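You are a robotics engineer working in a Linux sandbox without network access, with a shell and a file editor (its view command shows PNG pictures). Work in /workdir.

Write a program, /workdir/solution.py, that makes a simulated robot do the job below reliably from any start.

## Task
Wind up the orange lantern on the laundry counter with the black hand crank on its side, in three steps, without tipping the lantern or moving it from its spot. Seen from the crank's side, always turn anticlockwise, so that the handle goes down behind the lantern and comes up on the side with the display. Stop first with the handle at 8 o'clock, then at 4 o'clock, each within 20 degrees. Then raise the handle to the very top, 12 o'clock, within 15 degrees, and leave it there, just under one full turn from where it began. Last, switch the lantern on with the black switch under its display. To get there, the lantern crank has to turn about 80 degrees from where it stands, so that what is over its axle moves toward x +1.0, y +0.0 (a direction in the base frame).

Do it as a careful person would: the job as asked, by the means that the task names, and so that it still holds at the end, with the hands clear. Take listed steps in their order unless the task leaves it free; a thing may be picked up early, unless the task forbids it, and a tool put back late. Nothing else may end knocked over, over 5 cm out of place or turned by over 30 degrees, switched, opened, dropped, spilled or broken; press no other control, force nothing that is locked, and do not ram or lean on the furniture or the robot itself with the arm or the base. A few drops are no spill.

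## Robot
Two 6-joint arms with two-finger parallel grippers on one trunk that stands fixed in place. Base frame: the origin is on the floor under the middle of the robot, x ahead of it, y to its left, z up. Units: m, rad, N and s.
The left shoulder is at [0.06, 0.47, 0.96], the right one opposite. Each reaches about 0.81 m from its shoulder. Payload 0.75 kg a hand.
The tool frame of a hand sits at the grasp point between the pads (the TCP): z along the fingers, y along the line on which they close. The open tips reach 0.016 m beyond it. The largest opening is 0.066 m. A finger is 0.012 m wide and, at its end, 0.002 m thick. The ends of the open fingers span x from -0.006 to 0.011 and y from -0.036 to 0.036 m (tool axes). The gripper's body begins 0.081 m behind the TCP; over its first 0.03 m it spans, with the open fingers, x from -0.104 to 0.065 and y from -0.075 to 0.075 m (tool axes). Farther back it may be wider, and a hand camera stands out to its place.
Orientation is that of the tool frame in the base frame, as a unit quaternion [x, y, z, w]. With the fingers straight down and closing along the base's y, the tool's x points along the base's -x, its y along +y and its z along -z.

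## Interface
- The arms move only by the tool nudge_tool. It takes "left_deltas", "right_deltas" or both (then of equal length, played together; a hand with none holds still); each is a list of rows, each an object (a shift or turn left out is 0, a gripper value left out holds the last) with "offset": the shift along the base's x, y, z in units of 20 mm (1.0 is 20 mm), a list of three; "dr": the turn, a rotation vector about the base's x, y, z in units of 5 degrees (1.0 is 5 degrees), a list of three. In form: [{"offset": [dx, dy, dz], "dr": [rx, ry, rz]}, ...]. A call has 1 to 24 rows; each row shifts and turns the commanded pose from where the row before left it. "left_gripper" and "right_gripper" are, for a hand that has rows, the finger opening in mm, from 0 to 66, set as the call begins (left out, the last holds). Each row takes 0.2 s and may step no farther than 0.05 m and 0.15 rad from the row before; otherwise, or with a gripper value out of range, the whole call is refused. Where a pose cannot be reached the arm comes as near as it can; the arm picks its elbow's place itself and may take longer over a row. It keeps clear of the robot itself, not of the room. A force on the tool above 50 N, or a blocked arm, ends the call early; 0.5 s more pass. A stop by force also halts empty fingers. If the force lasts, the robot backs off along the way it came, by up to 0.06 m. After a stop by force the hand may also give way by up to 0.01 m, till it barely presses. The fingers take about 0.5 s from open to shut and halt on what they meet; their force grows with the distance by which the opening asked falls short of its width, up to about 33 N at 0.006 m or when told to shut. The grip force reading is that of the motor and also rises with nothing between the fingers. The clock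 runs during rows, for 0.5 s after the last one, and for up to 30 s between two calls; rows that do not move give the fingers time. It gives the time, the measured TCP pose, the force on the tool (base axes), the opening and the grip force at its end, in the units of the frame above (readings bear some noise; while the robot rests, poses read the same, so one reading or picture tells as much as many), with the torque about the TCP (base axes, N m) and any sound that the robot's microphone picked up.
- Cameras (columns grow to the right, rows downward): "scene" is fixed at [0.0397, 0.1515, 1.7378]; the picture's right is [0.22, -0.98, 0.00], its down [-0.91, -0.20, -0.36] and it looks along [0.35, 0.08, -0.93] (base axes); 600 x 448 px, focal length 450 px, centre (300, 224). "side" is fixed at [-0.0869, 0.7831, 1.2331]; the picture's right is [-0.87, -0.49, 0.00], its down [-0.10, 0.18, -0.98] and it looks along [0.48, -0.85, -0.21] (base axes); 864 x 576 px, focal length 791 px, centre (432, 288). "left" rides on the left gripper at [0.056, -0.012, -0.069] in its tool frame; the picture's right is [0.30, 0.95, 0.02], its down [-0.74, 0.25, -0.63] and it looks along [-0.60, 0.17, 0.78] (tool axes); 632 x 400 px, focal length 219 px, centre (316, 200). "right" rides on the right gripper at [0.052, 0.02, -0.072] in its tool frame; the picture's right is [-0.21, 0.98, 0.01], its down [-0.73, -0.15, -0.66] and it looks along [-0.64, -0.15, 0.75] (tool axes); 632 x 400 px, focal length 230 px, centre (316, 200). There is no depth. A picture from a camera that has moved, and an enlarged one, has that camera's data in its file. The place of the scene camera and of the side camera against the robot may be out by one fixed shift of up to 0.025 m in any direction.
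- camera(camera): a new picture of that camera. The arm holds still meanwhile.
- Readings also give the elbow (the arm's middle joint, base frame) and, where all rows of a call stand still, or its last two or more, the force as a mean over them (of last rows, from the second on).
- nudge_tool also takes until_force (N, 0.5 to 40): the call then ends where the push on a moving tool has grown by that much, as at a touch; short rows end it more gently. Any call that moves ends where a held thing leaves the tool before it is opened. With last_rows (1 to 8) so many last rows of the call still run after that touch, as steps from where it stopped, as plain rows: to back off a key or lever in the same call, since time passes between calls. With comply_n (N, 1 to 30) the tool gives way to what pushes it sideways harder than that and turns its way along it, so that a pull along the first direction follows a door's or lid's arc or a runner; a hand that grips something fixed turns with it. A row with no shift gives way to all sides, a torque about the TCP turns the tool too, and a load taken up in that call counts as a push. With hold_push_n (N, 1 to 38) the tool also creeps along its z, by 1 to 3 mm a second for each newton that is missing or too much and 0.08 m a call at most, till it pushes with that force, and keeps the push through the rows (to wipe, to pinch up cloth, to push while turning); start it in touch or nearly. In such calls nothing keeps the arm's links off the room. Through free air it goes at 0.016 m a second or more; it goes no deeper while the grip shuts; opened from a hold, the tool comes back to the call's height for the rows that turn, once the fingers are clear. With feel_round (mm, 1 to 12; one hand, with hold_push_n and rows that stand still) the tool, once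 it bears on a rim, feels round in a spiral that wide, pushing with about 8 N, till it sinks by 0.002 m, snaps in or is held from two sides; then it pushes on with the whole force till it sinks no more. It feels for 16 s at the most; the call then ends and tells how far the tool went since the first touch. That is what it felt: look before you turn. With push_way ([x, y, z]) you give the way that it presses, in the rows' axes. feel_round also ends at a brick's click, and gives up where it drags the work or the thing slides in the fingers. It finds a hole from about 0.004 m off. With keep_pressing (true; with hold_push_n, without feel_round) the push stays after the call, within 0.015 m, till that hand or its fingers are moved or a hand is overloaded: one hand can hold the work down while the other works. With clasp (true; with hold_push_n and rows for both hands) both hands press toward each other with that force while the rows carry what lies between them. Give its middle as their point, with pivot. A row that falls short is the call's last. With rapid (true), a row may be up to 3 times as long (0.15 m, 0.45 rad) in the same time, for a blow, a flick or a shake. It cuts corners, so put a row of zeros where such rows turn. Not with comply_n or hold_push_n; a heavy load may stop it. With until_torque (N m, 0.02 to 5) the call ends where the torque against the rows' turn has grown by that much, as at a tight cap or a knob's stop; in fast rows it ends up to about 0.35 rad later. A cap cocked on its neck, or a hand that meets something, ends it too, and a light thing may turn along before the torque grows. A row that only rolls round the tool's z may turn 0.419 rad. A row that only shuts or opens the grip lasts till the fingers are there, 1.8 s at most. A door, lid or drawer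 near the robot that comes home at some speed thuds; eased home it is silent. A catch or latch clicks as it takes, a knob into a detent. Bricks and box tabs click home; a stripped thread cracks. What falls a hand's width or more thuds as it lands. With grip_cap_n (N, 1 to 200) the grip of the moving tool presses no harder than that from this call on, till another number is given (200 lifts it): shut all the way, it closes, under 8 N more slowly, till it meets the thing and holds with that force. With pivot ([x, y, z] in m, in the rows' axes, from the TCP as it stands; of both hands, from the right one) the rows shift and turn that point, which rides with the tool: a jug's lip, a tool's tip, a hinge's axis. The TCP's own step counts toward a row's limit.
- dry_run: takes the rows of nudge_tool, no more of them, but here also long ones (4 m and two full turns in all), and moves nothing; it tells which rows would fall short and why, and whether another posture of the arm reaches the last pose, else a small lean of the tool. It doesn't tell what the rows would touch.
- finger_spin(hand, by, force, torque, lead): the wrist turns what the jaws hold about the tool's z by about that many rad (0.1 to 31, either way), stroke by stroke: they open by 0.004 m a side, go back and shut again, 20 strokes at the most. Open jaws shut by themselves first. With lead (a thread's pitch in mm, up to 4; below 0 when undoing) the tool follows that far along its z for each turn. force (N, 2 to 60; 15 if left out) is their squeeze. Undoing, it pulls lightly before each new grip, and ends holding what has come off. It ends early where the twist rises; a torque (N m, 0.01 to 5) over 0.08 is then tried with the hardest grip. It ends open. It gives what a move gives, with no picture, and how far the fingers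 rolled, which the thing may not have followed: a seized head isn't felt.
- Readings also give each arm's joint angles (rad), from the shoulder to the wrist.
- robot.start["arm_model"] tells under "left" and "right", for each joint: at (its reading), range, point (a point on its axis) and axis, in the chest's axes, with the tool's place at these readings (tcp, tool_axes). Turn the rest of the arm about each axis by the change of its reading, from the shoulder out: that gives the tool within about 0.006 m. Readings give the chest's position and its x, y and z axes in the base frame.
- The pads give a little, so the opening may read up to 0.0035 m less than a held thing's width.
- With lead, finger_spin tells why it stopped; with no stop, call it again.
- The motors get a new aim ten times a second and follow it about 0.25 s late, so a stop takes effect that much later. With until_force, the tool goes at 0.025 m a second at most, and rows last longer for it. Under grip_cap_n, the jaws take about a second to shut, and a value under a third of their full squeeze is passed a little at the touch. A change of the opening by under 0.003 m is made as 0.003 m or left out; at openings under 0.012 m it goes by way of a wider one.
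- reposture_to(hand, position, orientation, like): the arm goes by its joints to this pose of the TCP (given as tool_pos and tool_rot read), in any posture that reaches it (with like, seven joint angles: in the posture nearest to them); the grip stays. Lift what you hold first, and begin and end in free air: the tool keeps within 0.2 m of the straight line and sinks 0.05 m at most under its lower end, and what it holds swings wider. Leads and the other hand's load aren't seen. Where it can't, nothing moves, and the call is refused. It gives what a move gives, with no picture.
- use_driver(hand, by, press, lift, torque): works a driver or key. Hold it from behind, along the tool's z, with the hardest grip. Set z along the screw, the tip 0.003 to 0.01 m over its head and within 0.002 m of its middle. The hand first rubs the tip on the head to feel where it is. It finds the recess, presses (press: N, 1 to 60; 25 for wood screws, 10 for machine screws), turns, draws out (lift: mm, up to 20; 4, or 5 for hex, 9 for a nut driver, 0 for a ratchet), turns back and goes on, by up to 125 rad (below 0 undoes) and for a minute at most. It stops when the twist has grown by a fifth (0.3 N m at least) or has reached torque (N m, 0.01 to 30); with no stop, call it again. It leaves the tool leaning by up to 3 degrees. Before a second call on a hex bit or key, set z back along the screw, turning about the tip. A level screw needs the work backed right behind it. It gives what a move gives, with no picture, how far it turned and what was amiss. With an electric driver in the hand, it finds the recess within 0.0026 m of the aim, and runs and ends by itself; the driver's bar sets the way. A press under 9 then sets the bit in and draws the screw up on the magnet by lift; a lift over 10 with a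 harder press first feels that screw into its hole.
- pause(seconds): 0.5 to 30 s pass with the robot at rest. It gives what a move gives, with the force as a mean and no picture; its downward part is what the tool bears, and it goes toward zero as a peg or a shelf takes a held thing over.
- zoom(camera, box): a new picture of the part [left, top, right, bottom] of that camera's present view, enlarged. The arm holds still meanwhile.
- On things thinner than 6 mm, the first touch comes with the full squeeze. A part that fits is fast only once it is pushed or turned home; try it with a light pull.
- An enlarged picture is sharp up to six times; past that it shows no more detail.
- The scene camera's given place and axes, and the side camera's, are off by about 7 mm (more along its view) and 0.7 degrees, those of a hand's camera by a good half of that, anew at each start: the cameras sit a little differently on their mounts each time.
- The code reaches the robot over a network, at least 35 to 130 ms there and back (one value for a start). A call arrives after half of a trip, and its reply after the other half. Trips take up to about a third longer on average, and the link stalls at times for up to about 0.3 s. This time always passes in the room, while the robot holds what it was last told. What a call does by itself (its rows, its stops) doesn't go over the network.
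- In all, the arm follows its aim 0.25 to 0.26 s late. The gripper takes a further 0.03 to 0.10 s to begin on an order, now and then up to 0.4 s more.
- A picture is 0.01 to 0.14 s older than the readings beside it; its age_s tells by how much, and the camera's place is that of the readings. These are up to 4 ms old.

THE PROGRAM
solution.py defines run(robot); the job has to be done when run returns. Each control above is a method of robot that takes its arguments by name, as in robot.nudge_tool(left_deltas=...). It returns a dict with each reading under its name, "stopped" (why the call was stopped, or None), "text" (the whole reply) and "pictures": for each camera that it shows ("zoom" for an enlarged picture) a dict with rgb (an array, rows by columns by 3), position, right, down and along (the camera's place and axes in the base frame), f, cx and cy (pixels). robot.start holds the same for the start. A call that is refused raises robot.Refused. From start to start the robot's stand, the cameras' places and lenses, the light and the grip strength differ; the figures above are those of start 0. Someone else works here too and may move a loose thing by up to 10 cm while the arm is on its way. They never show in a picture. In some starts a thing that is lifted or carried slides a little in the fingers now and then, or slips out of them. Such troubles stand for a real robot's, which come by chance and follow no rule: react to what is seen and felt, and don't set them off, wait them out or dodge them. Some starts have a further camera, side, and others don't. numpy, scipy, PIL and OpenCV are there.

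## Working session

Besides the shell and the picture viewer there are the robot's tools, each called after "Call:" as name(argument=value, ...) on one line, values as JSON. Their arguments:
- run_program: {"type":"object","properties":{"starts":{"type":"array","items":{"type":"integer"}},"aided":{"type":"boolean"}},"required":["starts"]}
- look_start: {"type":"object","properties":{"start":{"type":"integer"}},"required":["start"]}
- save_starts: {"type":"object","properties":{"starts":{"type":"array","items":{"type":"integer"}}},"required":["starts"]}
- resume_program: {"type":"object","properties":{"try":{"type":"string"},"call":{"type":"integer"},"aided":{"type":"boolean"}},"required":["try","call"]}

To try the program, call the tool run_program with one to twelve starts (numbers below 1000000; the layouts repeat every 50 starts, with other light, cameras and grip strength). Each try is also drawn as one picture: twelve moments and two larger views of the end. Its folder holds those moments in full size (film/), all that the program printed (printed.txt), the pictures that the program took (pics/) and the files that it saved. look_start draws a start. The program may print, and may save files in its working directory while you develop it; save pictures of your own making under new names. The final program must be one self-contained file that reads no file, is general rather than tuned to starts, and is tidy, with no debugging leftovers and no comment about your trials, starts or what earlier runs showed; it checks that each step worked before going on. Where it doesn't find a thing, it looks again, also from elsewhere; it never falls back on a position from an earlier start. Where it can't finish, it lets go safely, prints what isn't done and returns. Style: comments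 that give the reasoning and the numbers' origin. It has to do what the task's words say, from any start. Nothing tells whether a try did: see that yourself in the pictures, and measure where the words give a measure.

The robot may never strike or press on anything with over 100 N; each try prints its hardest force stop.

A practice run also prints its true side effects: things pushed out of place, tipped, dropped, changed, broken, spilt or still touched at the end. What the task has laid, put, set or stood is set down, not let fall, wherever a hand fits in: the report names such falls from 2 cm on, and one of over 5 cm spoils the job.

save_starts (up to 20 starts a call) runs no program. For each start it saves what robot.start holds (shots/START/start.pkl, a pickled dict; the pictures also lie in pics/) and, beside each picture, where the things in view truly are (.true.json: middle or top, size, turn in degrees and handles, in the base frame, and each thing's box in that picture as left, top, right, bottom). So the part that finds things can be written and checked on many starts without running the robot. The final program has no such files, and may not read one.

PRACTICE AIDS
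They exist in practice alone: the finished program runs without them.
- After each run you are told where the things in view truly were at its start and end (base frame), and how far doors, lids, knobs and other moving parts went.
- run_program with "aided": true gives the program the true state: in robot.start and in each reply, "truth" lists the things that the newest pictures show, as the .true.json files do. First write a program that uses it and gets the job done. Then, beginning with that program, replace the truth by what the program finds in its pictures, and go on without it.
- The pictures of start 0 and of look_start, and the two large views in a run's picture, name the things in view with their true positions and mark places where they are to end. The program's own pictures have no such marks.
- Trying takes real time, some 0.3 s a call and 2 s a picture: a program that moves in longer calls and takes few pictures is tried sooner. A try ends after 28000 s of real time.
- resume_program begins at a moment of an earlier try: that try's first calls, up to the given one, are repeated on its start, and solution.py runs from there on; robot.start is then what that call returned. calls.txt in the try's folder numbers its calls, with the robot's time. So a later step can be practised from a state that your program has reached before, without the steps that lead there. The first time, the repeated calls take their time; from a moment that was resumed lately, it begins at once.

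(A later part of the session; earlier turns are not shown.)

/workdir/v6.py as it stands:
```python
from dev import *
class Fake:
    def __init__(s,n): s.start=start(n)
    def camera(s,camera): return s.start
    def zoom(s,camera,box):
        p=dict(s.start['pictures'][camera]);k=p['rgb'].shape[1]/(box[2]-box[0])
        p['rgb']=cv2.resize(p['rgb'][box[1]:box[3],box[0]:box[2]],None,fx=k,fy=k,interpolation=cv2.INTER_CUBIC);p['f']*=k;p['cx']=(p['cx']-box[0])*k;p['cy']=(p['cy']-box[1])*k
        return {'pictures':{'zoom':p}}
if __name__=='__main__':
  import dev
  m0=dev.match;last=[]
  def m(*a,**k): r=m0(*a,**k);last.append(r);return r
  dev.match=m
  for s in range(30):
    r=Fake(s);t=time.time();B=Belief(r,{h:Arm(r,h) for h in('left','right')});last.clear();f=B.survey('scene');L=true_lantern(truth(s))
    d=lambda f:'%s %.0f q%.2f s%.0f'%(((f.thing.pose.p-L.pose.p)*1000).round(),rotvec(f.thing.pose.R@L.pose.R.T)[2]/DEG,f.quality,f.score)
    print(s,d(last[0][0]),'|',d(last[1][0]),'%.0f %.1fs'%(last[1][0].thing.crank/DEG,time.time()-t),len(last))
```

```bash
cd /workdir && cat src/c_vision.py src/d_arm.py
```

```text
# ---------------------------------------------------------------- seeing

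def ramp(x, zero, one):
    return np.clip((x - zero) / (one - zero), 0, 1)


class View:
    """A picture with its camera, prepared for asking where the edges of a thing may lie."""

    def __init__(self, picture, scale=1.0):
        axes = np.column_stack([picture[key] for key in ("right", "down", "along")])
        self.picture, self.pose = picture, Pose(picture["position"], Rotation.from_matrix(axes).as_matrix())
        self.f = picture["f"] * scale
        self.centre = np.array([picture["cx"], picture["cy"]]) * scale - 0.5
        rgb = cv2.resize(np.asarray(picture["rgb"], np.float32), None, fx=scale, fy=scale, interpolation=cv2.INTER_AREA)
        # Exposure differs between cameras, so brightness counts against the picture's light parts.
        rgb = cv2.GaussianBlur(rgb, (0, 0), 0.8) / np.float32(max(np.percentile(rgb.max(2), 90), 1))
        self.rgb, self.size = rgb, np.array(rgb.shape[1::-1])
        red, green, blue = np.moveaxis(rgb + 0.02, 2, 0)
        value, warmth = rgb.max(2), 1 - blue / red
        # Glare turns the orange into a pale yellow, so the brighter it is the less tint it needs.
        orange = ramp(warmth + 0.25 * ramp(value, 0.6, 1), 0.3, 0.5) * ramp(green / red, 1.05, 0.95) * ramp(value, 0.08, 0.2)
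        black = ramp(value, 0.65, 0.35) * (1 - ramp(warmth, 0.45, 0.7) * ramp(value, 0.15, 0.35))
        pale = ramp(abs(warmth), 0.6, 0.4) * ramp(value, 0.15, 0.35)
        self.colours = np.dstack([black, orange, pale, np.ones_like(value)])
        # Orange on wood differs more in tint than in brightness, so tint counts threefold.
        light, total = rgb.mean(2), red + green + blue + 0.15
        level = cv2.dilate(light, np.ones((7, 7))) + 0.08
        layers = np.dstack([light, 3 * (red - green) / total, 3 * (green - blue) / total])
        gx, gy = (cv2.Sobel(layers, -1, *order, scale=1 / 8) for order in ((1, 0), (0, 1)))
        gx[..., 0] /= level
        gy[..., 0] /= level
        self.tensor = np.dstack([(gx * gx).sum(2), (gx * gy).sum(2), (gy * gy).sum(2)])

    def project(self, points):
        local = self.pose.inv()(points)
        return self.centre + self.f * local[..., :2] / np.maximum(local[..., 2:], 1e-3)

    def rays(self, pixels):
        flat = (pixels - self.centre) / self.f
        return np.c_[flat, np.ones(len(flat))] @ self.pose.R.T

    def evidence(self, pixels, normals, inside, outside):
        """For a grid of pixels: how like an edge with that normal and those two colours it looks
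        there (0 to 1), and the bare contrast across it."""
        def sample(image, at):
            return cv2.remap(image, at.astype(np.float32), None, cv2.INTER_LINEAR, borderMode=cv2.BORDER_CONSTANT)

        def colour(step, kind):
            return np.take_along_axis(sample(self.colours, pixels + step * normals), np.reshape(kind, (-1, 1, 1)), 2)[..., 0]

        xx, xy, yy = np.moveaxis(sample(self.tensor, pixels), 2, 0)
        nx, ny = normals[..., 0], normals[..., 1]
        across = np.maximum(xx * nx * nx + 2 * xy * nx * ny + yy * ny * ny, 1e-12)
        edge = across / (across + 0.03 ** 2) * np.exp(-np.maximum(xx + yy - across, 0) / across / 0.2)
        return edge * colour(-2, inside) * colour(2, outside), np.sqrt(across)


def first_hit(view, parts, pixels):
    """The index of the part that is seen at each pixel, len(parts) where there is none."""
    rays = view.rays(pixels)
    depths = [solid.entry(pose.inv()(view.pose.p), rays @ pose.R) for solid, pose in parts]
    return np.argmin(depths + [np.full(len(rays), 1e9)], axis=0)


class Outline:
    """Points along the colour borders that a thing should show in a view."""

    def __init__(self, view, thing, covers=(), spacing=3.0):
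        parts = thing.parts()
        owner, points, normals = [np.zeros(0, int)], [np.zeros((0, 3))], [np.zeros((0, 2))]
        for index, (solid, pose) in enumerate(parts):
            corners = pose(solid.points)
            corners = corners[view.pose.inv()(corners)[:, 2] > 0.01]
            if solid.colour == HAND or len(corners) < 3:
                continue
            flat = view.project(corners)
            hull = cv2.convexHull(flat.astype(np.float32), returnPoints=False)[:, 0]
            after = np.roll(hull, -1)
            sides = flat[after] - flat[hull]
            lengths = np.linalg.norm(sides, axis=1)
            marks = np.interp(np.arange(0, lengths.sum() - 1e-6, spacing), np.r_[0, lengths.cumsum()], np.arange(len(hull) + 1))
            side, share = marks.astype(int), marks[:, None] % 1
            owner.append(np.full(len(side), index))
            points.append(corners[hull[side]] * (1 - share) + corners[after[side]] * share)
            normals.append(sides[side, ::-1] * [1, -1] / lengths[side, None])
        owner, points, normals = map(np.concatenate, (owner, points, normals))
        pixels = view.project(points)
        keep = np.all((pixels > 3) & (pixels < view.size - 4), axis=1)
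        owner, points, normals, pixels = owner[keep], points[keep], normals[keep], pixels[keep]
        seen = parts + list(covers)
        colours = np.array([solid.colour for solid, _ in parts] + [HAND] * len(covers) + [ANY])
        outside = colours[first_hit(view, seen, pixels + 2.5 * normals)]
        keep = (first_hit(view, seen, pixels - 0.7 * normals) == owner) & (outside != colours[owner]) & (outside != HAND)
        self.owner, self.normals, self.pixels = owner[keep], normals[keep], pixels[keep]
        self.inside, self.outside = colours[self.owner], outside[keep]
        self.view, self.parts, self.points = view, parts, points[keep]

    def on(self, *solids):
        return np.array([solid in solids for solid, _ in self.parts])[self.owner]

    def slopes(self, thing, count):
        """How far each point moves along its normal, in pixels, with each of the thing's freedoms."""
        columns = []
        for step in 1e-5 * np.eye(count):
            moves = [new @ old.inv() for (_, new), (_, old) in zip(thing.changed(step).parts(), self.parts)]
            moved = np.array([move(self.points) for move in moves])[self.owner, np.arange(len(self.owner))]
            columns.append(((self.view.project(moved) - self.pixels) * self.normals).sum(1) / 1e-5)
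        return np.column_stack(columns)

    def nearest_edges(self, spread):
        """For each point: the offset of the likeliest edge along its normal, and its weight."""
        offsets = np.arange(-np.ceil(2.5 * spread) - 1, np.ceil(2.5 * spread) + 2)
        grid = self.pixels[:, None] + offsets[:, None] * self.normals[:, None]
        likeness, contrast = self.view.evidence(grid, self.normals[:, None], self.inside, self.outside)
        before, here, after = contrast[:, :-2], contrast[:, 1:-1], contrast[:, 2:]
        place = offsets[1:-1] + 0.5 * (after - before) / np.maximum(2 * here - before - after, 1e-6)
        weight = likeness[:, 1:-1] * (here >= before) * (here > after) * np.exp(-0.5 * (place / spread) ** 2)
        best = np.arange(len(weight)), weight.argmax(1)
        return place[best], weight[best]


class Fit:
    """A thing drawn onto the edges in a view by robust Gauss-Newton steps, from guess.changed(step).
    doubt is the covariance of the guess; spreads are the shrinking search widths, in pixels."""

    def __init__(self, view, guess, doubt, covers=(), step=None, spreads=(5, 4, 3, 3, 2, 2, 1.5, 1.2, 1.2)):
        step = np.zeros(len(doubt)) if step is None else step
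        prior = np.linalg.inv(doubt)
        self.thing, self.step, self.score, self.quality = guess, step, -np.inf, 0.0
        for spread in spreads:
            self.outline = Outline(view, guess.changed(step), covers)
            self.weight = np.zeros(len(self.outline.owner))
            if len(self.weight) < 20:
                return
            miss, self.weight = self.outline.nearest_edges(spread)
            slopes = self.outline.slopes(guess.changed(step), len(doubt))
            # Neighbouring points err alike, so each counts as if it were twice as unsure.
            pull = slopes.T * self.weight / (2 * spread) ** 2
            covariance = np.linalg.inv(pull @ slopes + prior)
            step = step + covariance @ (pull @ miss - prior @ step)
        self.thing, self.step, self.covariance = guess.changed(step), step, covariance
        self.quality = self.weight.mean()
        self.score = (self.weight - 0.15).sum() - step @ prior @ step

    def support(self, *solids):
        """The share of these parts' borders that the picture bears out, and their length in points."""
        weight = self.weight[self.outline.on(*solids)]
        return weight.sum() / max(len(weight), 1), len(weight)


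class Matcher:
    """Slides whole outlines across a view, to find where a fit should begin."""

    def __init__(self, view, reach):
        self.view, self.reach, self.maps = view, int(reach), {}
        self.grid = np.dstack(np.meshgrid(*map(np.arange, view.size))).astype(np.float32)

    def layer(self, inside, outside, sector):
        key = inside, outside, sector
        if key not in self.maps:
            normal = np.float32([np.cos(sector * np.pi / 8), np.sin(sector * np.pi / 8)])
            likeness = self.view.evidence(self.grid, normal, inside, outside)[0]
            self.maps[key] = np.pad(cv2.blur(cv2.dilate(likeness, np.ones((3, 3))), (3, 3)), self.reach)
        return self.maps[key]

    def best(self, outline):
        """The best score, and the shift in pixels that gives it."""
        width = 2 * self.reach + 1
        total = np.zeros((width, width), np.float32)
        sectors = np.round(np.arctan2(outline.normals[:, 1], outline.normals[:, 0]) * 8 / np.pi).astype(int) % 16
        for (u, v), *key in zip(outline.pixels.round().astype(int), outline.inside, outline.outside, sectors):
            total += self.layer(*key)[v:v + width, u:u + width]
        v, u = np.unravel_index(total.argmax(), total.shape)
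        return total[v, u] - 0.15 * len(sectors), np.array([u, v]) - self.reach


def match(view, guess, doubt, trials, covers=(), reach=0.04, keep=4):
    """Fits of the lantern near a guess, the best first. Each trial is a step from the guess; its
    outline is slid up to reach (m) across a small copy of the view, and the best few are fitted in full."""
    depth = max(view.pose.inv()(guess.pose(AXLE_HEIGHT * UP))[2], 0.1)
    small = View(view.picture, min(1.0, depth / view.f / 0.002))  # 2 mm a pixel: the handle is 9 wide
    small.pose = view.pose
    matcher, found = Matcher(small, reach * small.f / depth), []
    for trial in trials:
        score, shift = matcher.best(Outline(small, guess.changed(trial), covers, spacing=2))
        found.append((score, trial + np.r_[view.pose.R[:, :2] @ shift * depth / small.f, np.zeros(4)]))
    found.sort(key=lambda entry: -entry[0])
    return sorted((Fit(view, guess, doubt, covers, step) for _, step in found[:keep]), key=lambda fit: -fit.score)


# ---------------------------------------------------------------- arms

class Chain:
    """An arm as waist, shoulder and elbow with a ball wrist; its sizes come from the arm model."""

    AXES = UP, EY, EY, UP, EY, UP
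    STIFFNESS = np.array([450, 170, 480, 130, 160, 11])  # N m/rad: motor torque read over lag behind the aim

    def __init__(self, start, hand, tool):
        model = start["arm_model"][hand]
        joints = [0, 1, 3, 4, 5, 6]  # the model's third joint is fixed
        shoulder, elbow, wrist = np.array(model["point"])[[1, 3, 5]]
        self.lengths = np.linalg.norm(np.diff([shoulder, elbow, wrist, model["tcp"]], axis=0), axis=1)
        self.shoulder = start["chest position"] + shoulder @ np.array(start["chest axes"])
        self.limits = np.array(model["range"])[joints]
        # Here shoulder and elbow count from the straight arm, which is not where they read zero.
        self.limits[1:3] += (self.angles(tool) - np.array(model["at"])[joints])[1:3, None]

    def spare_reach(self, tool):
        return self.lengths[:2].sum() - np.linalg.norm(tool.backed(self.lengths[2]).p - self.shoulder)

    def angles(self, tool):
        upper, fore, hand = self.lengths
        wrist = tool.backed(hand).p - self.shoulder
        waist = np.arctan2(wrist[1], wrist[0])
        elbow = np.arccos(np.clip((wrist @ wrist - upper ** 2 - fore ** 2) / (2 * upper * fore), -1, 1))
        shoulder = np.arctan2(np.hypot(*wrist[:2]), wrist[2]) - np.arctan2(fore * np.sin(elbow), upper + fore * np.cos(elbow))
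        R = (rot(waist * UP) @ rot((shoulder + elbow) * EY)).T @ tool.R
        return np.array([waist, shoulder, elbow, np.arctan2(R[1, 2], R[0, 2]),
                         np.arccos(np.clip(R[2, 2], -1, 1)), np.arctan2(R[2, 1], -R[2, 0])])

    def frames(self, angles):
        """Each joint's frame, and last the tool's."""
        frames, (upper, fore, hand) = [Pose(self.shoulder)], self.lengths
        for angle, axis, length in zip(angles, self.AXES, (0, 0, upper, fore, 0, 0)):
            frames.append(frames[-1] @ Pose(length * UP, rot(angle * axis)))
        return frames[1:] + [frames[-1] @ Pose(hand * UP)]

    def tool(self, angles):
        return self.frames(angles)[-1]

    def strain(self, angles, force):
        """How far beyond its place each joint has to be aimed for the tool to push with a force."""
        *joints, tool = self.frames(angles)
        return np.array([np.cross(tool.p - joint.p, force) @ joint.R @ axis for joint, axis in zip(joints, self.AXES)]) / self.STIFFNESS


class Arm:
    """One arm, moved in true poses. error is what the pictures tell about its readings: six joint
    offsets, then the tool's shift and turn twice over (a lasting part and the play of the moment)."""

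    def __init__(self, robot, hand):
        self.robot, self.hand, self.reply = robot, hand, robot.start
        self.reading = self.aim = self.read()
        self.chain = Chain(robot.start, hand, self.reading)
        self.error = np.zeros(18)
        # Friction leaves each joint short of its aim, by an amount that depends on the way it last
        # turned: row 0 after turning back, row 1 after turning on. Each free move measures it anew.
        self.lag = np.array([[0, 0.030, 0.006, 0, 0.02, 0], [-0.01, 0, -0.016, 0, 0.02, 0]])
        self.way = np.zeros(6, int)

    def read(self):
        return Pose(self.reply[self.hand + "_tool_pos"], Rotation.from_quat(self.reply[self.hand + "_tool_rot"]).as_matrix())

    @property
    def opening(self):
        return self.reply[self.hand + "_opening"]

    @staticmethod
    def mount(error):
        return Pose(error[6:9] + error[12:15], rot(error[9:12] + error[15:]))

    def pose(self, change=0):
        error = self.error + change
        return self.chain.tool(self.chain.angles(self.reading) + error[:6]) @ self.mount(error)

    def angles_to_read(self, pose):
        return self.chain.angles(pose @ self.mount(self.error).inv()) - self.error[:6]

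    def send(self, aims, **options):
        """Commands one row for each aim. False where the robot ended the move by itself."""
        for first in range(0, len(aims), 24):
            rows = []
            for aim in aims[first:first + 24]:
                rows.append({"offset": ((aim.p - self.aim.p) / 0.02).tolist(),
                             "dr": (rotvec(aim.R @ self.aim.R.T) / (5 * DEG)).tolist()})
                self.aim = aim
            self.reply = self.robot.nudge_tool(**{self.hand + "_deltas": rows}, **options)
            self.reading = self.read()
            if self.reply["stopped"] or any(words in self.reply["text"] for words in ("now the measured", "out of reach")):
                self.aim = self.reading
                return False
        return True

    def grip(self, opening, rows=3):
        self.send([self.aim] * rows, **{self.hand + "_gripper": 1000 * opening})

    def follow(self, path, speed=0.1, force=None):
        """Moves through true poses at up to speed (m/s), each joint aimed ahead by its friction.
        force is what the tool is to push with, None in free air."""
        aims, before = [self.aim], self.chain.angles(self.reading)
        for pose in path:
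            angles = self.angles_to_read(pose)
            turning = abs(angles - before) > 0.004
            self.way, before = np.where(turning, angles > before, self.way), np.where(turning, angles, before)
            strain = 0 if force is None else self.chain.strain(angles, force)
            last, aim = aims[-1], self.chain.tool(angles + strain - self.lag[self.way, range(6)])
            shift, turn = last.gap(aim)
            count = int(max(shift / (0.2 * speed), turn / min(0.14, 2 * speed))) + 1
            aims += [last.toward(aim, (k + 1) / count) for k in range(count)]
        if not self.send(aims[1:] + aims[-1:]):
            return False
        if force is None:
            lag = np.clip(self.chain.angles(self.reading) - self.chain.angles(self.aim), -0.08, 0.08)
            self.lag[self.way, range(6)] = lag
            self.lag[:, 3:] = lag[3:]  # the wrist sags by weight, whichever way it came
        return True

    def settle(self, pose, within=0.003):
        """Short corrections in free air until the tool is at the pose."""
        for _ in range(5):
            shift, turn = self.pose().gap(pose)
            if shift < within and turn < 2 * DEG:
                return
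            self.follow([pose], speed=0.06)

    def relax(self):
        """Takes the push off, so that the hand stays where it is when it lets go."""
        aim = self.chain.tool(self.chain.angles(self.reading) - self.lag.mean(0))
        self.send([self.aim.toward(aim, share) for share in (0.25, 0.5, 0.75, 1)])
```

```bash
cd /workdir && cat src/e_belief.py src/f_plan.py
```

```text
# ---------------------------------------------------------------- knowing where things are

class Belief:
    """A Kalman filter over the lantern's place and the errors of the arms and the fixed cameras.
    The readings put a hand up to 25 mm wrong, by an amount that changes as the wrist turns;
    a few pictures of the lantern from different postures bring that down to a millimetre or two."""

    PLAY = variances([0.0015] * 3, [0.6 * DEG] * 3)
    UNSEEN = variances(0.04, 0.04, 0.02, 0.1 * DEG, 0.1 * DEG, 15 * DEG, 15 * DEG)

    def __init__(self, robot, arms):
        self.robot, self.arms, self.lantern = robot, arms, None
        # The sizes of these errors are those that the robot's description gives.
        arm = block_diag(variances(np.array([1.5, 1.5, 2, 2.5, 2.5, 2.5]) * DEG, [0.004] * 3, [DEG] * 3), self.PLAY)
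        self.doubt = block_diag(self.UNSEEN, arm, arm)
        self.slots = {"left": slice(7, 25), "right": slice(25, 43)}
        self.brackets, self.lens_shifts, self.finger_quality = {}, {}, {}
        for hand, arm in arms.items():
            picture = robot.start["pictures"][hand]
            self.brackets[hand] = arm.reading.inv() @ View(picture).pose
            self.lens_shifts[hand], self.finger_quality[hand] = np.zeros(3), 0.3
            self.place_lens(arm, picture)

    def place_lens(self, arm, picture):
        """A hand's camera sits some millimetres off its given place; its open fingers show how."""
        fit = Fit(View(picture), Fingers(arm.reading, arm.opening), variances([0.004] * 3), spreads=(14, 10, 8, 6, 4, 3, 2, 1.5))
        if fit.quality > self.finger_quality[arm.hand]:
            self.lens_shifts[arm.hand], self.finger_quality[arm.hand] = -arm.reading.R.T @ fit.step, fit.quality

    def loosen(self, shift=0.0, yaw=0.0, crank=0.0):
        """Allows for the lantern and its crank having moved by about that much."""
        self.doubt[:7, :7] += variances(shift, shift, 0, 0, 0, yaw, crank)

    def survey(self, camera):
        """Looks for the lantern anywhere in reach with a fixed camera."""
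        picture = self.robot.camera(camera=camera)["pictures"][camera]
        view = View(picture)
        # Where the search begins: at a worktop's usual height, the crank 80 degrees before 8 o'clock.
        old = self.lantern or Lantern(Pose([0, 0, 0.88]), STOPS[0] - 80 * DEG)
        guess = LanternCap(Pose([0.45, 0, old.pose.p[2]]), old.crank, old.rocker)
        anywhere = self.UNSEEN + variances(1, 1, 0, 0, 0, 10, 0)
        places = [np.r_[x, y, np.zeros(5)] for x in np.arange(-0.2, 0.31, 0.1) for y in np.arange(-0.4, 0.51, 0.1)]
        for rough in match(view, guess, anywhere, places, reach=0.06, keep=6)[:3]:
            middle = rough.thing.pose(LANTERN_HEIGHT / 2 * UP)
            half = view.size / view.size[1] * min(0.17 * view.f / np.linalg.norm(middle - view.pose.p), view.size[1] / 2)
            centre = np.clip(view.project(middle), half, view.size - half)
            box = [int(edge) for edge in np.r_[centre - half, centre + half]]
            close = View(self.robot.zoom(camera=camera, box=box)["pictures"]["zoom"])
            turns = [np.r_[np.zeros(5), yaw, 0] for yaw in np.arange(-180, 180, 12) * DEG]
            fit = match(close, Lantern(rough.thing.pose, old.crank, old.rocker), anywhere, turns, reach=0.03, keep=6)[0]
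            if fit.quality > 0.35:
                self.lantern = fit.thing
                # A fixed camera's own place is out by up to 25 mm.
                self.doubt[:7], self.doubt[:, :7] = 0, 0
                self.doubt[:7, :7] = fit.covariance + variances([0.018] * 3, 0, 0, 3 * DEG, 5 * DEG)
                return fit
        return None

    def look(self, arm, learn=True, reach=None):
        """Finds the lantern with a hand's camera, near where it is believed to be. None if it is not."""
        picture = self.robot.camera(camera=arm.hand)["pictures"][arm.hand]
        slot, bracket = self.slots[arm.hand], self.brackets[arm.hand]
        view = View(picture)
        arm.reading = view.pose @ bracket.inv()
        if arm.opening > 0.06:
            self.place_lens(arm, picture)
        # Half of the play is taken to be new since the last picture.
        play = slice(slot.stop - 6, slot.stop)
        arm.error[12:] *= 0.5
        self.doubt[play] *= 0.5
        self.doubt[:, play] *= 0.5
        self.doubt[play, play] += 0.75 * self.PLAY
        tool = arm.pose()
        view.pose = tool @ bracket.shifted(self.lens_shifts[arm.hand])

        # An error of the arm shows as the opposite move of the lantern.
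        axle = self.lantern.pose(AXLE_HEIGHT * UP)
        effect = np.eye(7, len(self.doubt))
        for column, change in enumerate(1e-5 * np.eye(18), slot.start):
            move = arm.pose(change) @ tool.inv()
            effect[:6, column] = -np.r_[move(axle) - axle, rotvec(move.R)] / 1e-5
        doubt = effect @ self.doubt @ effect.T

        sight = unit(axle - view.pose.p)
        ways = np.r_[sight, np.zeros(4)], np.r_[np.zeros(3), sight, 0], np.eye(7)[5], np.eye(7)[6]
        steps = [way * np.sqrt(way @ doubt @ way) for way in ways]
        trials = [k * steps[0] + other for k in (-2, -1, 0, 1, 2) for other in [0] + [s * step for step in steps[1:] for s in (-1.3, 1.3)]]
        reach = reach or 0.015 + 2.5 * np.sqrt(np.diag(doubt)[:3].max())
        covers = [part for each in self.arms.values() for part in Fingers(each.pose(), each.opening).parts()]
        fit = match(view, self.lantern, doubt, trials, covers, reach)[0]
        if fit.quality < 0.4 or len(fit.weight) < 60:
            return None
        if learn:
            gain = self.doubt @ effect.T @ np.linalg.inv(doubt)
            change = gain @ fit.step
            self.doubt -= gain @ (doubt - fit.covariance) @ gain.T
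            self.lantern = self.lantern.changed(change[:7])
            for hand, each in self.arms.items():
                each.error += change[self.slots[hand]]
        return fit


# ---------------------------------------------------------------- planning

WIDE, AROUND_HANDLE, ON_CAP = 0.066, 0.040, 0.024  # finger openings
FINGERTIP = np.array([0.003, 0, 0.0155])
PADS = np.array([0.002, 0, -0.003])  # where the handle's axis is to cross the fingers
STAND_OFF = 0.04


def hand_balls(opening):
    """Balls (x, y, z, radius) that fill a hand, in its tool's axes, as measured on the gripper."""
    balls = [[0.056, y, -0.077, 0.016] for y in (-0.014, 0.014)]  # camera
    balls += [[0, 0, z, 0.036] for z in (-0.11, -0.14, -0.17, -0.2)]  # motor and wrist
    for side in (-1, 1):
        for t in (0, 0.12, 0.25, 0.4, 0.6, 0.8, 1):  # finger
            balls += [[x, side * (opening / 2 + y), 0.0155 - 0.069 * t, 0]
                      for x in (-0.0025 - 0.024 * t, 0.0083 + 0.022 * t) for y in (0.006 * t, 0.001 + 0.028 * t)]
        balls += [[x, side * y, z, 0.011] for x in (-0.012, 0.012) for y in (0.025, 0.045, 0.066) for z in (-0.076, -0.09)]  # rail
        balls += [[x, side * 0.008, z, 0.019] for x, z in ((-0.098, -0.102), (-0.08, -0.114))]  # bracket
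    return np.array(balls)


def pointing(azimuth, dip):
    """The tool's axes with its fingers toward an azimuth, dipped below level, its camera underneath."""
    return rot(azimuth * UP) @ rot((np.pi / 2 + dip) * EY)


class Stroke:
    """One grip on the handle, and the angle (span) through which it turns the crank. The fingers slant
    from the handle's axis; they come from above at roll 0, and from the display's side at 90 degrees."""

    def __init__(self, slant, roll, span=0.0):
        self.slant, self.roll, self.span = slant, roll, span

    def pose(self, lantern, turn=0.0):
        # The handle doesn't spin on its lever, so the hand rolls with it, and a little ahead: the pads'
        # friction then gives about half of the crank's torque, where it would otherwise add as much.
        R = rot((1.05 * turn + min(turn, 4 * DEG) - self.roll) * EY) @ pointing(-np.pi / 2, self.slant)
        # 11 mm in from the handle's end, which keeps the fingertips 6 mm off the lever.
        handle = AXLE_HEIGHT * UP + rot((lantern.crank + turn) * EY) @ [0, 0.076, CRANK_RADIUS]
        return lantern.pose @ Pose(handle - R @ PADS, R)


def press_pose(lantern, swing, dip, gap):
    """The shut fingers with their leading corner a gap before the upper end of the switched-off rocker."""
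    R = pointing(swing, dip)
    return lantern.pose @ Pose([-0.054 - gap, 0, 0.0535] - R @ [-0.0025, 0, 0.0155], R)


class Planner:
    """Chooses poses and ways that the arms reach and that keep them clear of everything."""

    def __init__(self, belief):
        self.belief, self.spot = belief, belief.lantern.pose.p.copy()

    def leeway(self, arm, pose):
        """How far inside the arm's range a pose is, in m (0.1 m for a radian); below 0 outside it."""
        angles, chain = arm.angles_to_read(pose), arm.chain
        joints = min((angles - chain.limits[:, 0]).min() - 0.08, (chain.limits[:, 1] - angles).min() - 0.08, angles[4] - 0.2)
        return min(0.1 * joints, chain.spare_reach(pose @ arm.mount(arm.error).inv()) - 0.004)

    def clearance(self, arm, pose, opening):
        """The room to spare round a hand and its arm, in m."""
        lantern, balls = self.belief.lantern, hand_balls(opening)
        centres, radii = pose(balls[:, :3]), balls[:, 3]
        free = centres[:, 2] - lantern.pose.p[2]
        for solid, place in lantern.parts():
            free = np.minimum(free, solid.distance(place.inv()(centres)))
        for other in self.belief.arms.values():
            if other is not arm:
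                theirs = hand_balls(other.opening)
                free = np.minimum(free, (cdist(centres, other.pose()(theirs[:, :3])) - theirs[:, 3]).min(1) - 0.01)
        # An error of a few degrees moves a part the more, the farther it is from the fingertips.
        spare = (free - radii - 0.002 - 0.08 * np.linalg.norm(balls[:, :3], axis=1)).min()
        # A drying rack stands past the counter's left end. Its top bar, 0.41 m above the counter, begins
        # 0.41 m to the left of the lantern's spot and 0.18 m nearer, give or take 0.02 m and 7 degrees
        # of the robot's stand; below, it slopes away.
        elbow, wrist = (frame.p for frame in arm.chain.frames(arm.chain.angles(pose))[2:4])
        points = np.vstack([np.linspace(arm.chain.shoulder, elbow, 6), np.linspace(elbow, wrist, 6), centres]) - self.spot
        for stand in (-7 * DEG, 7 * DEG):
            x, y, z = (points @ rot(stand * UP)).T
            rack = np.maximum(-0.2 + 0.1 * (0.41 - z) - x, 0.39 + 0.4 * (0.41 - z) - y)
            spare = min(spare, (rack - np.r_[np.full(12, 0.04), radii]).min())
        return spare

    def ease(self, arm, poses, opening):
        """The least leeway or clearance over some poses; more than 15 mm is no better."""
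        least = min([0.015] + [self.leeway(arm, pose) for pose in poses])
        for pose in poses:
            if least > -0.004:
                least = min(least, self.clearance(arm, pose, opening))
        return least

    def route(self, arm, goal, margin):
        """Poses from where the hand is to a goal: straight in the joints, or by the shortest detour
        that keeps the margin. Near an end that has less room, it only has to gain room."""
        chain, start = arm.chain, arm.pose()
        first, last = chain.angles(start), chain.angles(goal)
        ends = [(pose.p, self.clearance(arm, pose, arm.opening) - 0.003) for pose in (start, goal)]
        detours = np.random.default_rng(0).normal(size=(150, 6)) * [0.2, 0.3, 0.4, 0.4, 0.4, 0.4]
        best = -np.inf, None
        for detour in detours * np.linspace(0, 1, len(detours))[:, None] ** 0.5:
            t = np.linspace(0, 1, 4 + int(10 * (abs(last - first) + 2 * abs(detour)).max()))[1:, None]
            angles = first + t * (last - first) + 4 * t * (1 - t) * detour
            if detour.any() and ((angles < chain.limits[:, 0]).any() or (angles > chain.limits[:, 1]).any() or angles[:, [2, 4]].min() < 0.15):
                continue
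            path, worst = [chain.tool(row) for row in angles], 0
            for pose in path:
                wanted = min([margin] + [room + 0.2 * np.linalg.norm(pose.p - p) for p, room in ends])
                worst = min(worst, self.clearance(arm, pose, arm.opening) - wanted)
                if worst < best[0]:
                    break
            else:
                best = worst, path
            if worst == 0:
                break
        if best[0] < -0.008:
            raise Trouble(f"there is no clear way for the {arm.hand} hand")
        return best[1]

    def bearing(self, arm):
        x, y, _ = self.belief.lantern.pose.p - arm.chain.shoulder
        return np.arctan2(y, x)

    def viewpoints(self, arm):
        """Poses that show the whole lantern between and past the open fingers, the best first."""
        lantern, lens = self.belief.lantern, self.belief.brackets[arm.hand].p
        found = []
        for swing, dip in product((0, -20, 20, -40, 40), (58, 68, 48)):
            R = pointing(self.bearing(arm) + swing * DEG, dip * DEG)
            pose = Pose(lantern.pose(0.14 * UP) - R @ (lens + 0.26 * unit(FINGERTIP - lens)), R)
            sees_crank = -R[:, 2] @ lantern.pose.R[:, 1] if arm.hand == "left" else 0
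            if self.leeway(arm, pose) > 0 and self.clearance(arm, pose, WIDE) > 0.01:
                found.append((sees_crank - abs(swing) / 200 - abs(dip - 58) / 50, pose))
        return [pose for _, pose in sorted(found, key=lambda entry: -entry[0])]

    def on_cap(self, arm, dip):
        """The tool with the lower corners of its fingertips on the middle of the cap's flat top."""
        R = pointing(self.bearing(arm), dip)
        return Pose(self.belief.lantern.pose(LANTERN_HEIGHT * UP) - R @ [0.008, 0, 0.0155], R)

    def holding_dip(self, arm):
        """The steeper the fingers press, the less the wrist gives; reach sets the limit."""
        def merit(dip):
            pose = self.on_cap(arm, dip)
            return min(0.012, self.leeway(arm, pose), self.leeway(arm, pose.shifted(0.02 * UP))) + 0.002 * dip
        return max(np.arange(18, 51, 2) * DEG, key=merit)

    def stroke(self, arm, goal):
        """The next stroke toward a crank angle. Where the arm can't roll through the whole step,
        the step is shared out evenly over as few grips as will do."""
        lantern, left = self.belief.lantern, goal - self.belief.lantern.crank
        now, best = arm.angles_to_read(arm.pose()), (-np.inf, None)
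        for slant, roll in product(np.array([35, 42, 50, 58, 66, 75]) * DEG, np.arange(-20, 111, 7.5) * DEG):
            stroke = Stroke(slant, roll)
            angles, ease = arm.angles_to_read(stroke.pose(lantern)), np.inf
            cost = 0.006 * abs(slant - 45 * DEG) + 0.001 * abs(angles - now).max()
            for turn in np.linspace(0, left, int(left / (9 * DEG)) + 2):
                pose = stroke.pose(lantern, turn)
                before, angles = angles, arm.angles_to_read(pose)
                ease = min(ease, self.ease(arm, [pose, pose.backed(STAND_OFF)], AROUND_HANDLE))
                # A jump of the angles is a joint's end, or the wrist whipping through its straight posture.
                if ease < -0.004 or abs(angles - before).max() > 0.5:
                    break
                # Twice the span is worth 7 mm of room, but never the last of it.
                merit = 0.01 * np.log(turn + 1e-9) + 0.7 * ease + 4 * min(ease, 0) - cost
                if turn > 0 and merit > best[0]:
                    best = merit, Stroke(slant, roll, left / np.ceil(left / turn - 1e-6))
                    best[1].ease = ease
        if not best[1]:
            raise Trouble("no grip on the handle is within reach")
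        return best[1]

    def press(self, arm):
        """The swing and dip of the fingers for the switch: as square on to it as there is room for."""
        def merit(angles):
            poses = [press_pose(self.belief.lantern, *angles, gap) for gap in (0.02, 0.05)]
            near = press_pose(self.belief.lantern, *angles, -0.005)
            ease = min(self.ease(arm, poses, 0), self.leeway(arm, near), self.clearance(arm, near, 0) + 0.02)
            return ease + 4 * min(ease, 0) - 0.012 * angles[0] ** 2 - 0.012 * angles[1] ** 2
        return max(product(np.arange(-60, 61, 10) * DEG, np.arange(20, 56, 5) * DEG), key=merit)
```

```bash
cd /workdir && cat src/g_job.py src/z_dev.py e1.py p1.py dev.py
```

```text
# ---------------------------------------------------------------- the job

class Job:
    def __init__(self, robot):
        self.robot = robot
        self.worker, self.holder = Arm(robot, "left"), Arm(robot, "right")
        self.belief = Belief(robot, {arm.hand: arm for arm in (self.worker, self.holder)})
        self.plan = None

    @property
    def lantern(self):
        return self.belief.lantern

    def go(self, arm, goal, margin=0.015, speed=0.15):
        if not arm.follow(self.plan.route(arm, goal, margin), speed):
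            raise Trouble(f"the {arm.hand} arm was stopped on its way")

    def look(self, arm):
        fit = self.belief.look(arm)
        if not fit:
            raise Trouble(f"the {arm.hand} camera doesn't find the lantern")
        return fit

    def find(self):
        if not self.belief.survey("scene"):
            raise Trouble("the lantern was not found")
        self.plan = Planner(self.belief)
        for arm in (self.holder, self.worker):
            self.go(arm, self.plan.viewpoints(arm)[0], 0.03)
            self.look(arm)

    def hold(self):
        arm, dip = self.holder, self.plan.holding_dip(self.holder)
        self.go(arm, self.plan.on_cap(arm, dip).shifted(0.02 * UP).backed(0.05), 0.025)
        self.look(arm)
        arm.grip(ON_CAP)
        self.go(arm, self.plan.on_cap(arm, dip).shifted(0.02 * UP), speed=0.06)
        self.look(arm)
        arm.settle(self.plan.on_cap(arm, dip).shifted(0.008 * UP))
        arm.send([arm.aim] * 15, hold_push_n=25, push_way=[0, 0, -1], keep_pressing=True)

    def stroke(self, goal):
        arm = self.worker
        slant, roll, span, _ = self.plan.stroke(arm, goal)

        def at(turn):
            return grip_pose(self.lantern, self.lantern.crank + turn, slant, roll - turn)

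        self.go(arm, at(0).backed(STAND_OFF))
        self.look(arm)
        arm.settle(at(0).backed(0.025))
        arm.follow([at(0).backed(d) for d in (0.015, 0.007, 0)], 0.05)
        self.look(arm)
        arm.settle(at(0), 0.002)
        arm.grip(0, 4)
        if not 0.012 < arm.opening < 0.023:
            raise Trouble("the fingers missed the handle")
        for part in np.array_split(np.linspace(0, span, int(span / (3 * DEG)))[1:], int(span / (30 * DEG)) + 1):
            arm.follow([at(turn) for turn in part], 0.06, free=False)
        arm.grip(AROUND_HANDLE)
        arm.follow([at(span).backed(d) for d in np.linspace(0.01, STAND_OFF, 4)], 0.06)
        self.lantern.crank += span
        self.belief.loosen(0.002, 2 * DEG, 8 * DEG)
        self.look(arm)

    def wind(self):
        self.worker.grip(AROUND_HANDLE)
        for goal in STOPS:
            while self.lantern.crank < goal - 8 * DEG:
                self.stroke(goal)


def run(robot):
    job = Job(robot)
    try:
        job.find()
        job.hold()
        job.wind()
    except Trouble as trouble:
        print("Not done:", trouble)


# ---- development wrapper
import pickle,traceback,time
np.set_printoptions(precision=1,suppress=True,linewidth=200)
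_run=run;LOG=[];TR={};LINES=[];STAT=dict(tilt=0,back=0,top=0,shift=0,yaw=0)
def say(*a): LINES.append(' '.join(map(str,a)))
def tr():
    L=TR.get('wind-up lantern')
    if not L: return ''
    L0=TR.setdefault('first',L);d=(np.subtract(L['centre'],L0['centre'])*1000).round().astype(int);c=TR.get('lantern crank',{}).get('now',0)
    STAT.update(tilt=max(STAT['tilt'],L['tilt']),top=max(STAT['top'],c),shift=max(STAT['shift'],int(np.hypot(*d[:2]))),yaw=max(STAT['yaw'],abs(L['yaw']-L0['yaw'])));STAT['back']=round(max(STAT['back'],STAT['top']-c),1)
    return '|| crank %s sw %s d%s yaw %+.0f tilt %s'%(c,TR.get('lantern switch',{}).get('now'),d[:2],L['yaw']-L0['yaw'],L['tilt'])
class Spy:
    def __init__(s,r):
        s._r=r;s.start=r.start;s.Refused=r.Refused
        for t in r.start.get('truth',[]): TR[t['name']]=t
    def __getattr__(s,n):
        f=getattr(s._r,n)
        def g(**k):
            o=f(**k)
            for t in o.get('truth',[]): TR[t['name']]=t
            x={k:v for k,v in o.items() if k not in s.start and 'allow' not in k and 'mean' not in k and k not in('stops so far','taken') and 'times;' not in k and 'still pressing' not in k}
            if x or o['stopped']: say('NOTE',o['stopped'],x)
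            STAT['t']=o.get('time_s',STAT.get('t'));return o
        return g
_send=Arm.send
def send(s,aims,**k):
    r=_send(s,aims,**k);o=s.reply;g=getattr(s,'goal',None);e=''
    if g is not None: e='err %s %s'%((s.pose().p-g.p)*1000,rotvec(s.pose().R@g.R.T)/DEG)
    say('%5.1f'%o['time_s'],s.hand[0],len(aims),k or '',e,'F',np.round(o[s.hand+'_contact_force']).astype(int),'w',o[s.hand+'_opening'],tr())
    LOG.append(dict(hand=s.hand,kw=k,cmd=(s.aim.p,s.aim.R),way=s.way.copy(),lag=s.lag.copy(),o={k:v for k,v in o.items() if k!='pictures'}));return r
Arm.send=send
_follow=Arm.follow
def follow(s,path,*a,**k): s.goal=path[-1];return _follow(s,path,*a,**k)
Arm.follow=follow
_match=match
def match(view,guess,doubt,trials,covers=(),*a,**k):
    r=_match(view,guess,doubt,trials,covers,*a,**k);f=r[0];n=sum('pic' in e for e in LOG)
    LOG.append(dict(pic=view.picture,cam=(view.pose.p,view.pose.R),guess=(guess.pose.p,guess.pose.R,guess.crank,guess.rocker),doubt=doubt,trials=trials,covers=[(s is WEDGE,p.p,p.R) for s,p in covers],truth=dict(TR),px=f.outline.pixels,w=f.weight,step=f.step))
    say('   pic',n,'q%.2f n%d'%(f.quality,len(f.weight)),f.step[:3]*1000,f.step[3:]/DEG,'crank %.1f'%(f.thing.crank/DEG),'sup %.2f %d'%f.support(LEVER,HANDLE),tr());return r
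def run(robot):
    try: _run(Spy(robot))
    except Exception: print(traceback.format_exc()[-700:])
    print(STAT,tr());open('trace.txt','w').write('\n'.join(LINES)+'\n');pickle.dump(LOG,open('log.pkl','wb'))

def jac(C,q):
    F=C.frames(q);W=np.array([f.R@a for f,a in zip(F,(UP,EY,EY,UP,EY,UP))]);return np.vstack([np.cross(W,F[-1].p-np.array([f.p for f in F[:6]])).T,W.T])
def hold(self):
    arm, dip = self.holder, self.plan.holding_dip(self.holder)
    self.go(arm, self.plan.on_cap(arm, dip).shifted(0.02 * UP).backed(0.05), 0.025)
    self.look(arm)
    arm.grip(0.036)
    self.go(arm, self.plan.on_cap(arm, dip).shifted(0.02 * UP), speed=0.06)
    self.look(arm)
    arm.settle(self.plan.on_cap(arm, dip).shifted(0.008 * UP))
    arm.send([arm.aim] * 15, hold_push_n=34, push_way=[0, 0, -1], keep_pressing=True)
    self.belief.look(arm,learn=False)
Job.hold=hold
def wind(self):
    arm=self.worker;arm.grip(AROUND_HANDLE)
    at=lambda th,ph: grip_pose(self.lantern,th*DEG,50*DEG,ph*DEG)
    self.go(arm, at(40,30).backed(STAND_OFF));self.look(arm)
    arm.settle(at(40,30).backed(0.025));arm.follow([at(40,30).backed(d) for d in (0.015, 0.007, 0)], 0.05)
    self.look(arm);arm.settle(at(40,30), 0.002);arm.grip(0, 4)
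    def rep():
        L=self.lantern.pose;h=L.inv()(arm.pose()([0.002,0,-0.003]))-AXLE_HEIGHT*UP;o=arm.reply
        print('th %.0f ph %.0f dz %.0f: tool %.1f r%.1f a%.1f'%(th,ph,dz,np.degrees(np.arctan2(h[0],h[2]))%360,np.hypot(h[0],h[2])*1000,h[1]*1000),'F',L.R.T@o['left_contact_force'],'T',(L.R.T@o['left_ft_torque']*100).round(),'Rt',np.round(o['right_contact_force']),o['left_opening'],tr()[3:].replace('sw -10.0',''))
    th,ph,dz=40,30,0
    for dth,dph,ddz in [(0,-3,8)]*3+[(8,-8,0)]*4+[(6,-12,0)]*2+[(6,0,0)]*5:
        th+=dth;ph+=dph;dz+=ddz
        if not arm.follow([at(th,ph).shifted(-dz/1000*UP)],0.04,free=False): break
        rep()
        if STAT['tilt']>3 or STAT['yaw']>12: break
    self.lantern.crank=TR['lantern crank']['now']*DEG;self.belief.look(arm,learn=False)
Job.wind=wind
from v6 import *
for s in (map(int,sys.argv[1:]) if sys.argv[1:] else range(30)):
    r=Fake(s);t=time.time();A={h:Arm(r,h) for h in('left','right')};B=Belief(r,A);B.lantern=true_lantern(truth(s));P=Planner(B);out=[s,int(truth(s)['wind-up lantern']['yaw'])];L=A['left']
    try:
        for h in A:
            V=P.viewpoints(A[h]);c=P.clearance(A[h],A[h].pose(),WIDE);p=P.route(A[h],V[0],0.03);A[h].reading=V[0]
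            if h=='left': out.append('c%.0f v%d'%(c*1000,len(V)))
        d=P.holding_dip(A['right']);g=P.on_cap(A['right'],d);P.route(A['right'],g.shifted(0.02*UP).backed(0.03),0.02);A['right'].reading=g;r.start['right_opening']=0.024;r.start['left_opening']=0.04
        for goal in STOPS:
            while B.lantern.crank<goal-.01:
                k=P.stroke(L,goal);n=len(P.route(L,k.pose(B.lantern).backed(STAND_OFF),0.015))
                L.reading=k.pose(B.lantern,k.span).backed(STAND_OFF);B.lantern.crank+=k.span;out.append('%.0f/%.0f:%.0fe%.0f'%(k.slant/DEG,k.roll/DEG,k.span/DEG,k.ease*1000))
            out.append('|')
        a=P.press(L);g=press_pose(B.lantern,*a,0.04);out.append('sw %.0f %.0f e%.0f'%(a[0]/DEG,a[1]/DEG,1000*P.ease(L,[g,press_pose(B.lantern,*a,0.02)],0)));out.append(len(P.route(L,g,0.015)))
    except (Trouble,IndexError) as e: out.append(e)
    print(*out,'%.0fs'%(time.time()-t))
from util import *
import time,sys
for f in sorted(glob.glob('src/[a-y]_*.py')): exec(compile(open(f).read(),f,'exec'))
def true_lantern(T):
    if isinstance(T,list): T={t['name']:t for t in T}
    L=T['wind-up lantern'];return Lantern(Pose([*L['centre'][:2],L['foot_top_z'][0]],rot(UP*DEG*(L['yaw']+90))),T.get('lantern crank',{'now':40})['now']*DEG,T.get('lantern switch',{'now':-10})['now']*DEG)
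def toolpose(o,h): return Pose(o[h+'_tool_pos'],Rot.from_quat(o[h+'_tool_rot']).as_matrix())
def draw(fit,k=1.5,gamma=0.7):
    o=fit.outline;im=cv2.resize((255*np.clip(o.view.rgb*0.85,0,1)**gamma).astype(np.uint8),None,fx=k,fy=k)
    for p,w in zip(o.pixels,fit.weight):
        cv2.circle(im,tuple((((p+.5)*k-.5)*16).astype(int)),14,(0,255,0) if w>0.4 else (0,120,255) if w>0.1 else (255,0,0),-1,cv2.LINE_AA,4)
    return im
```

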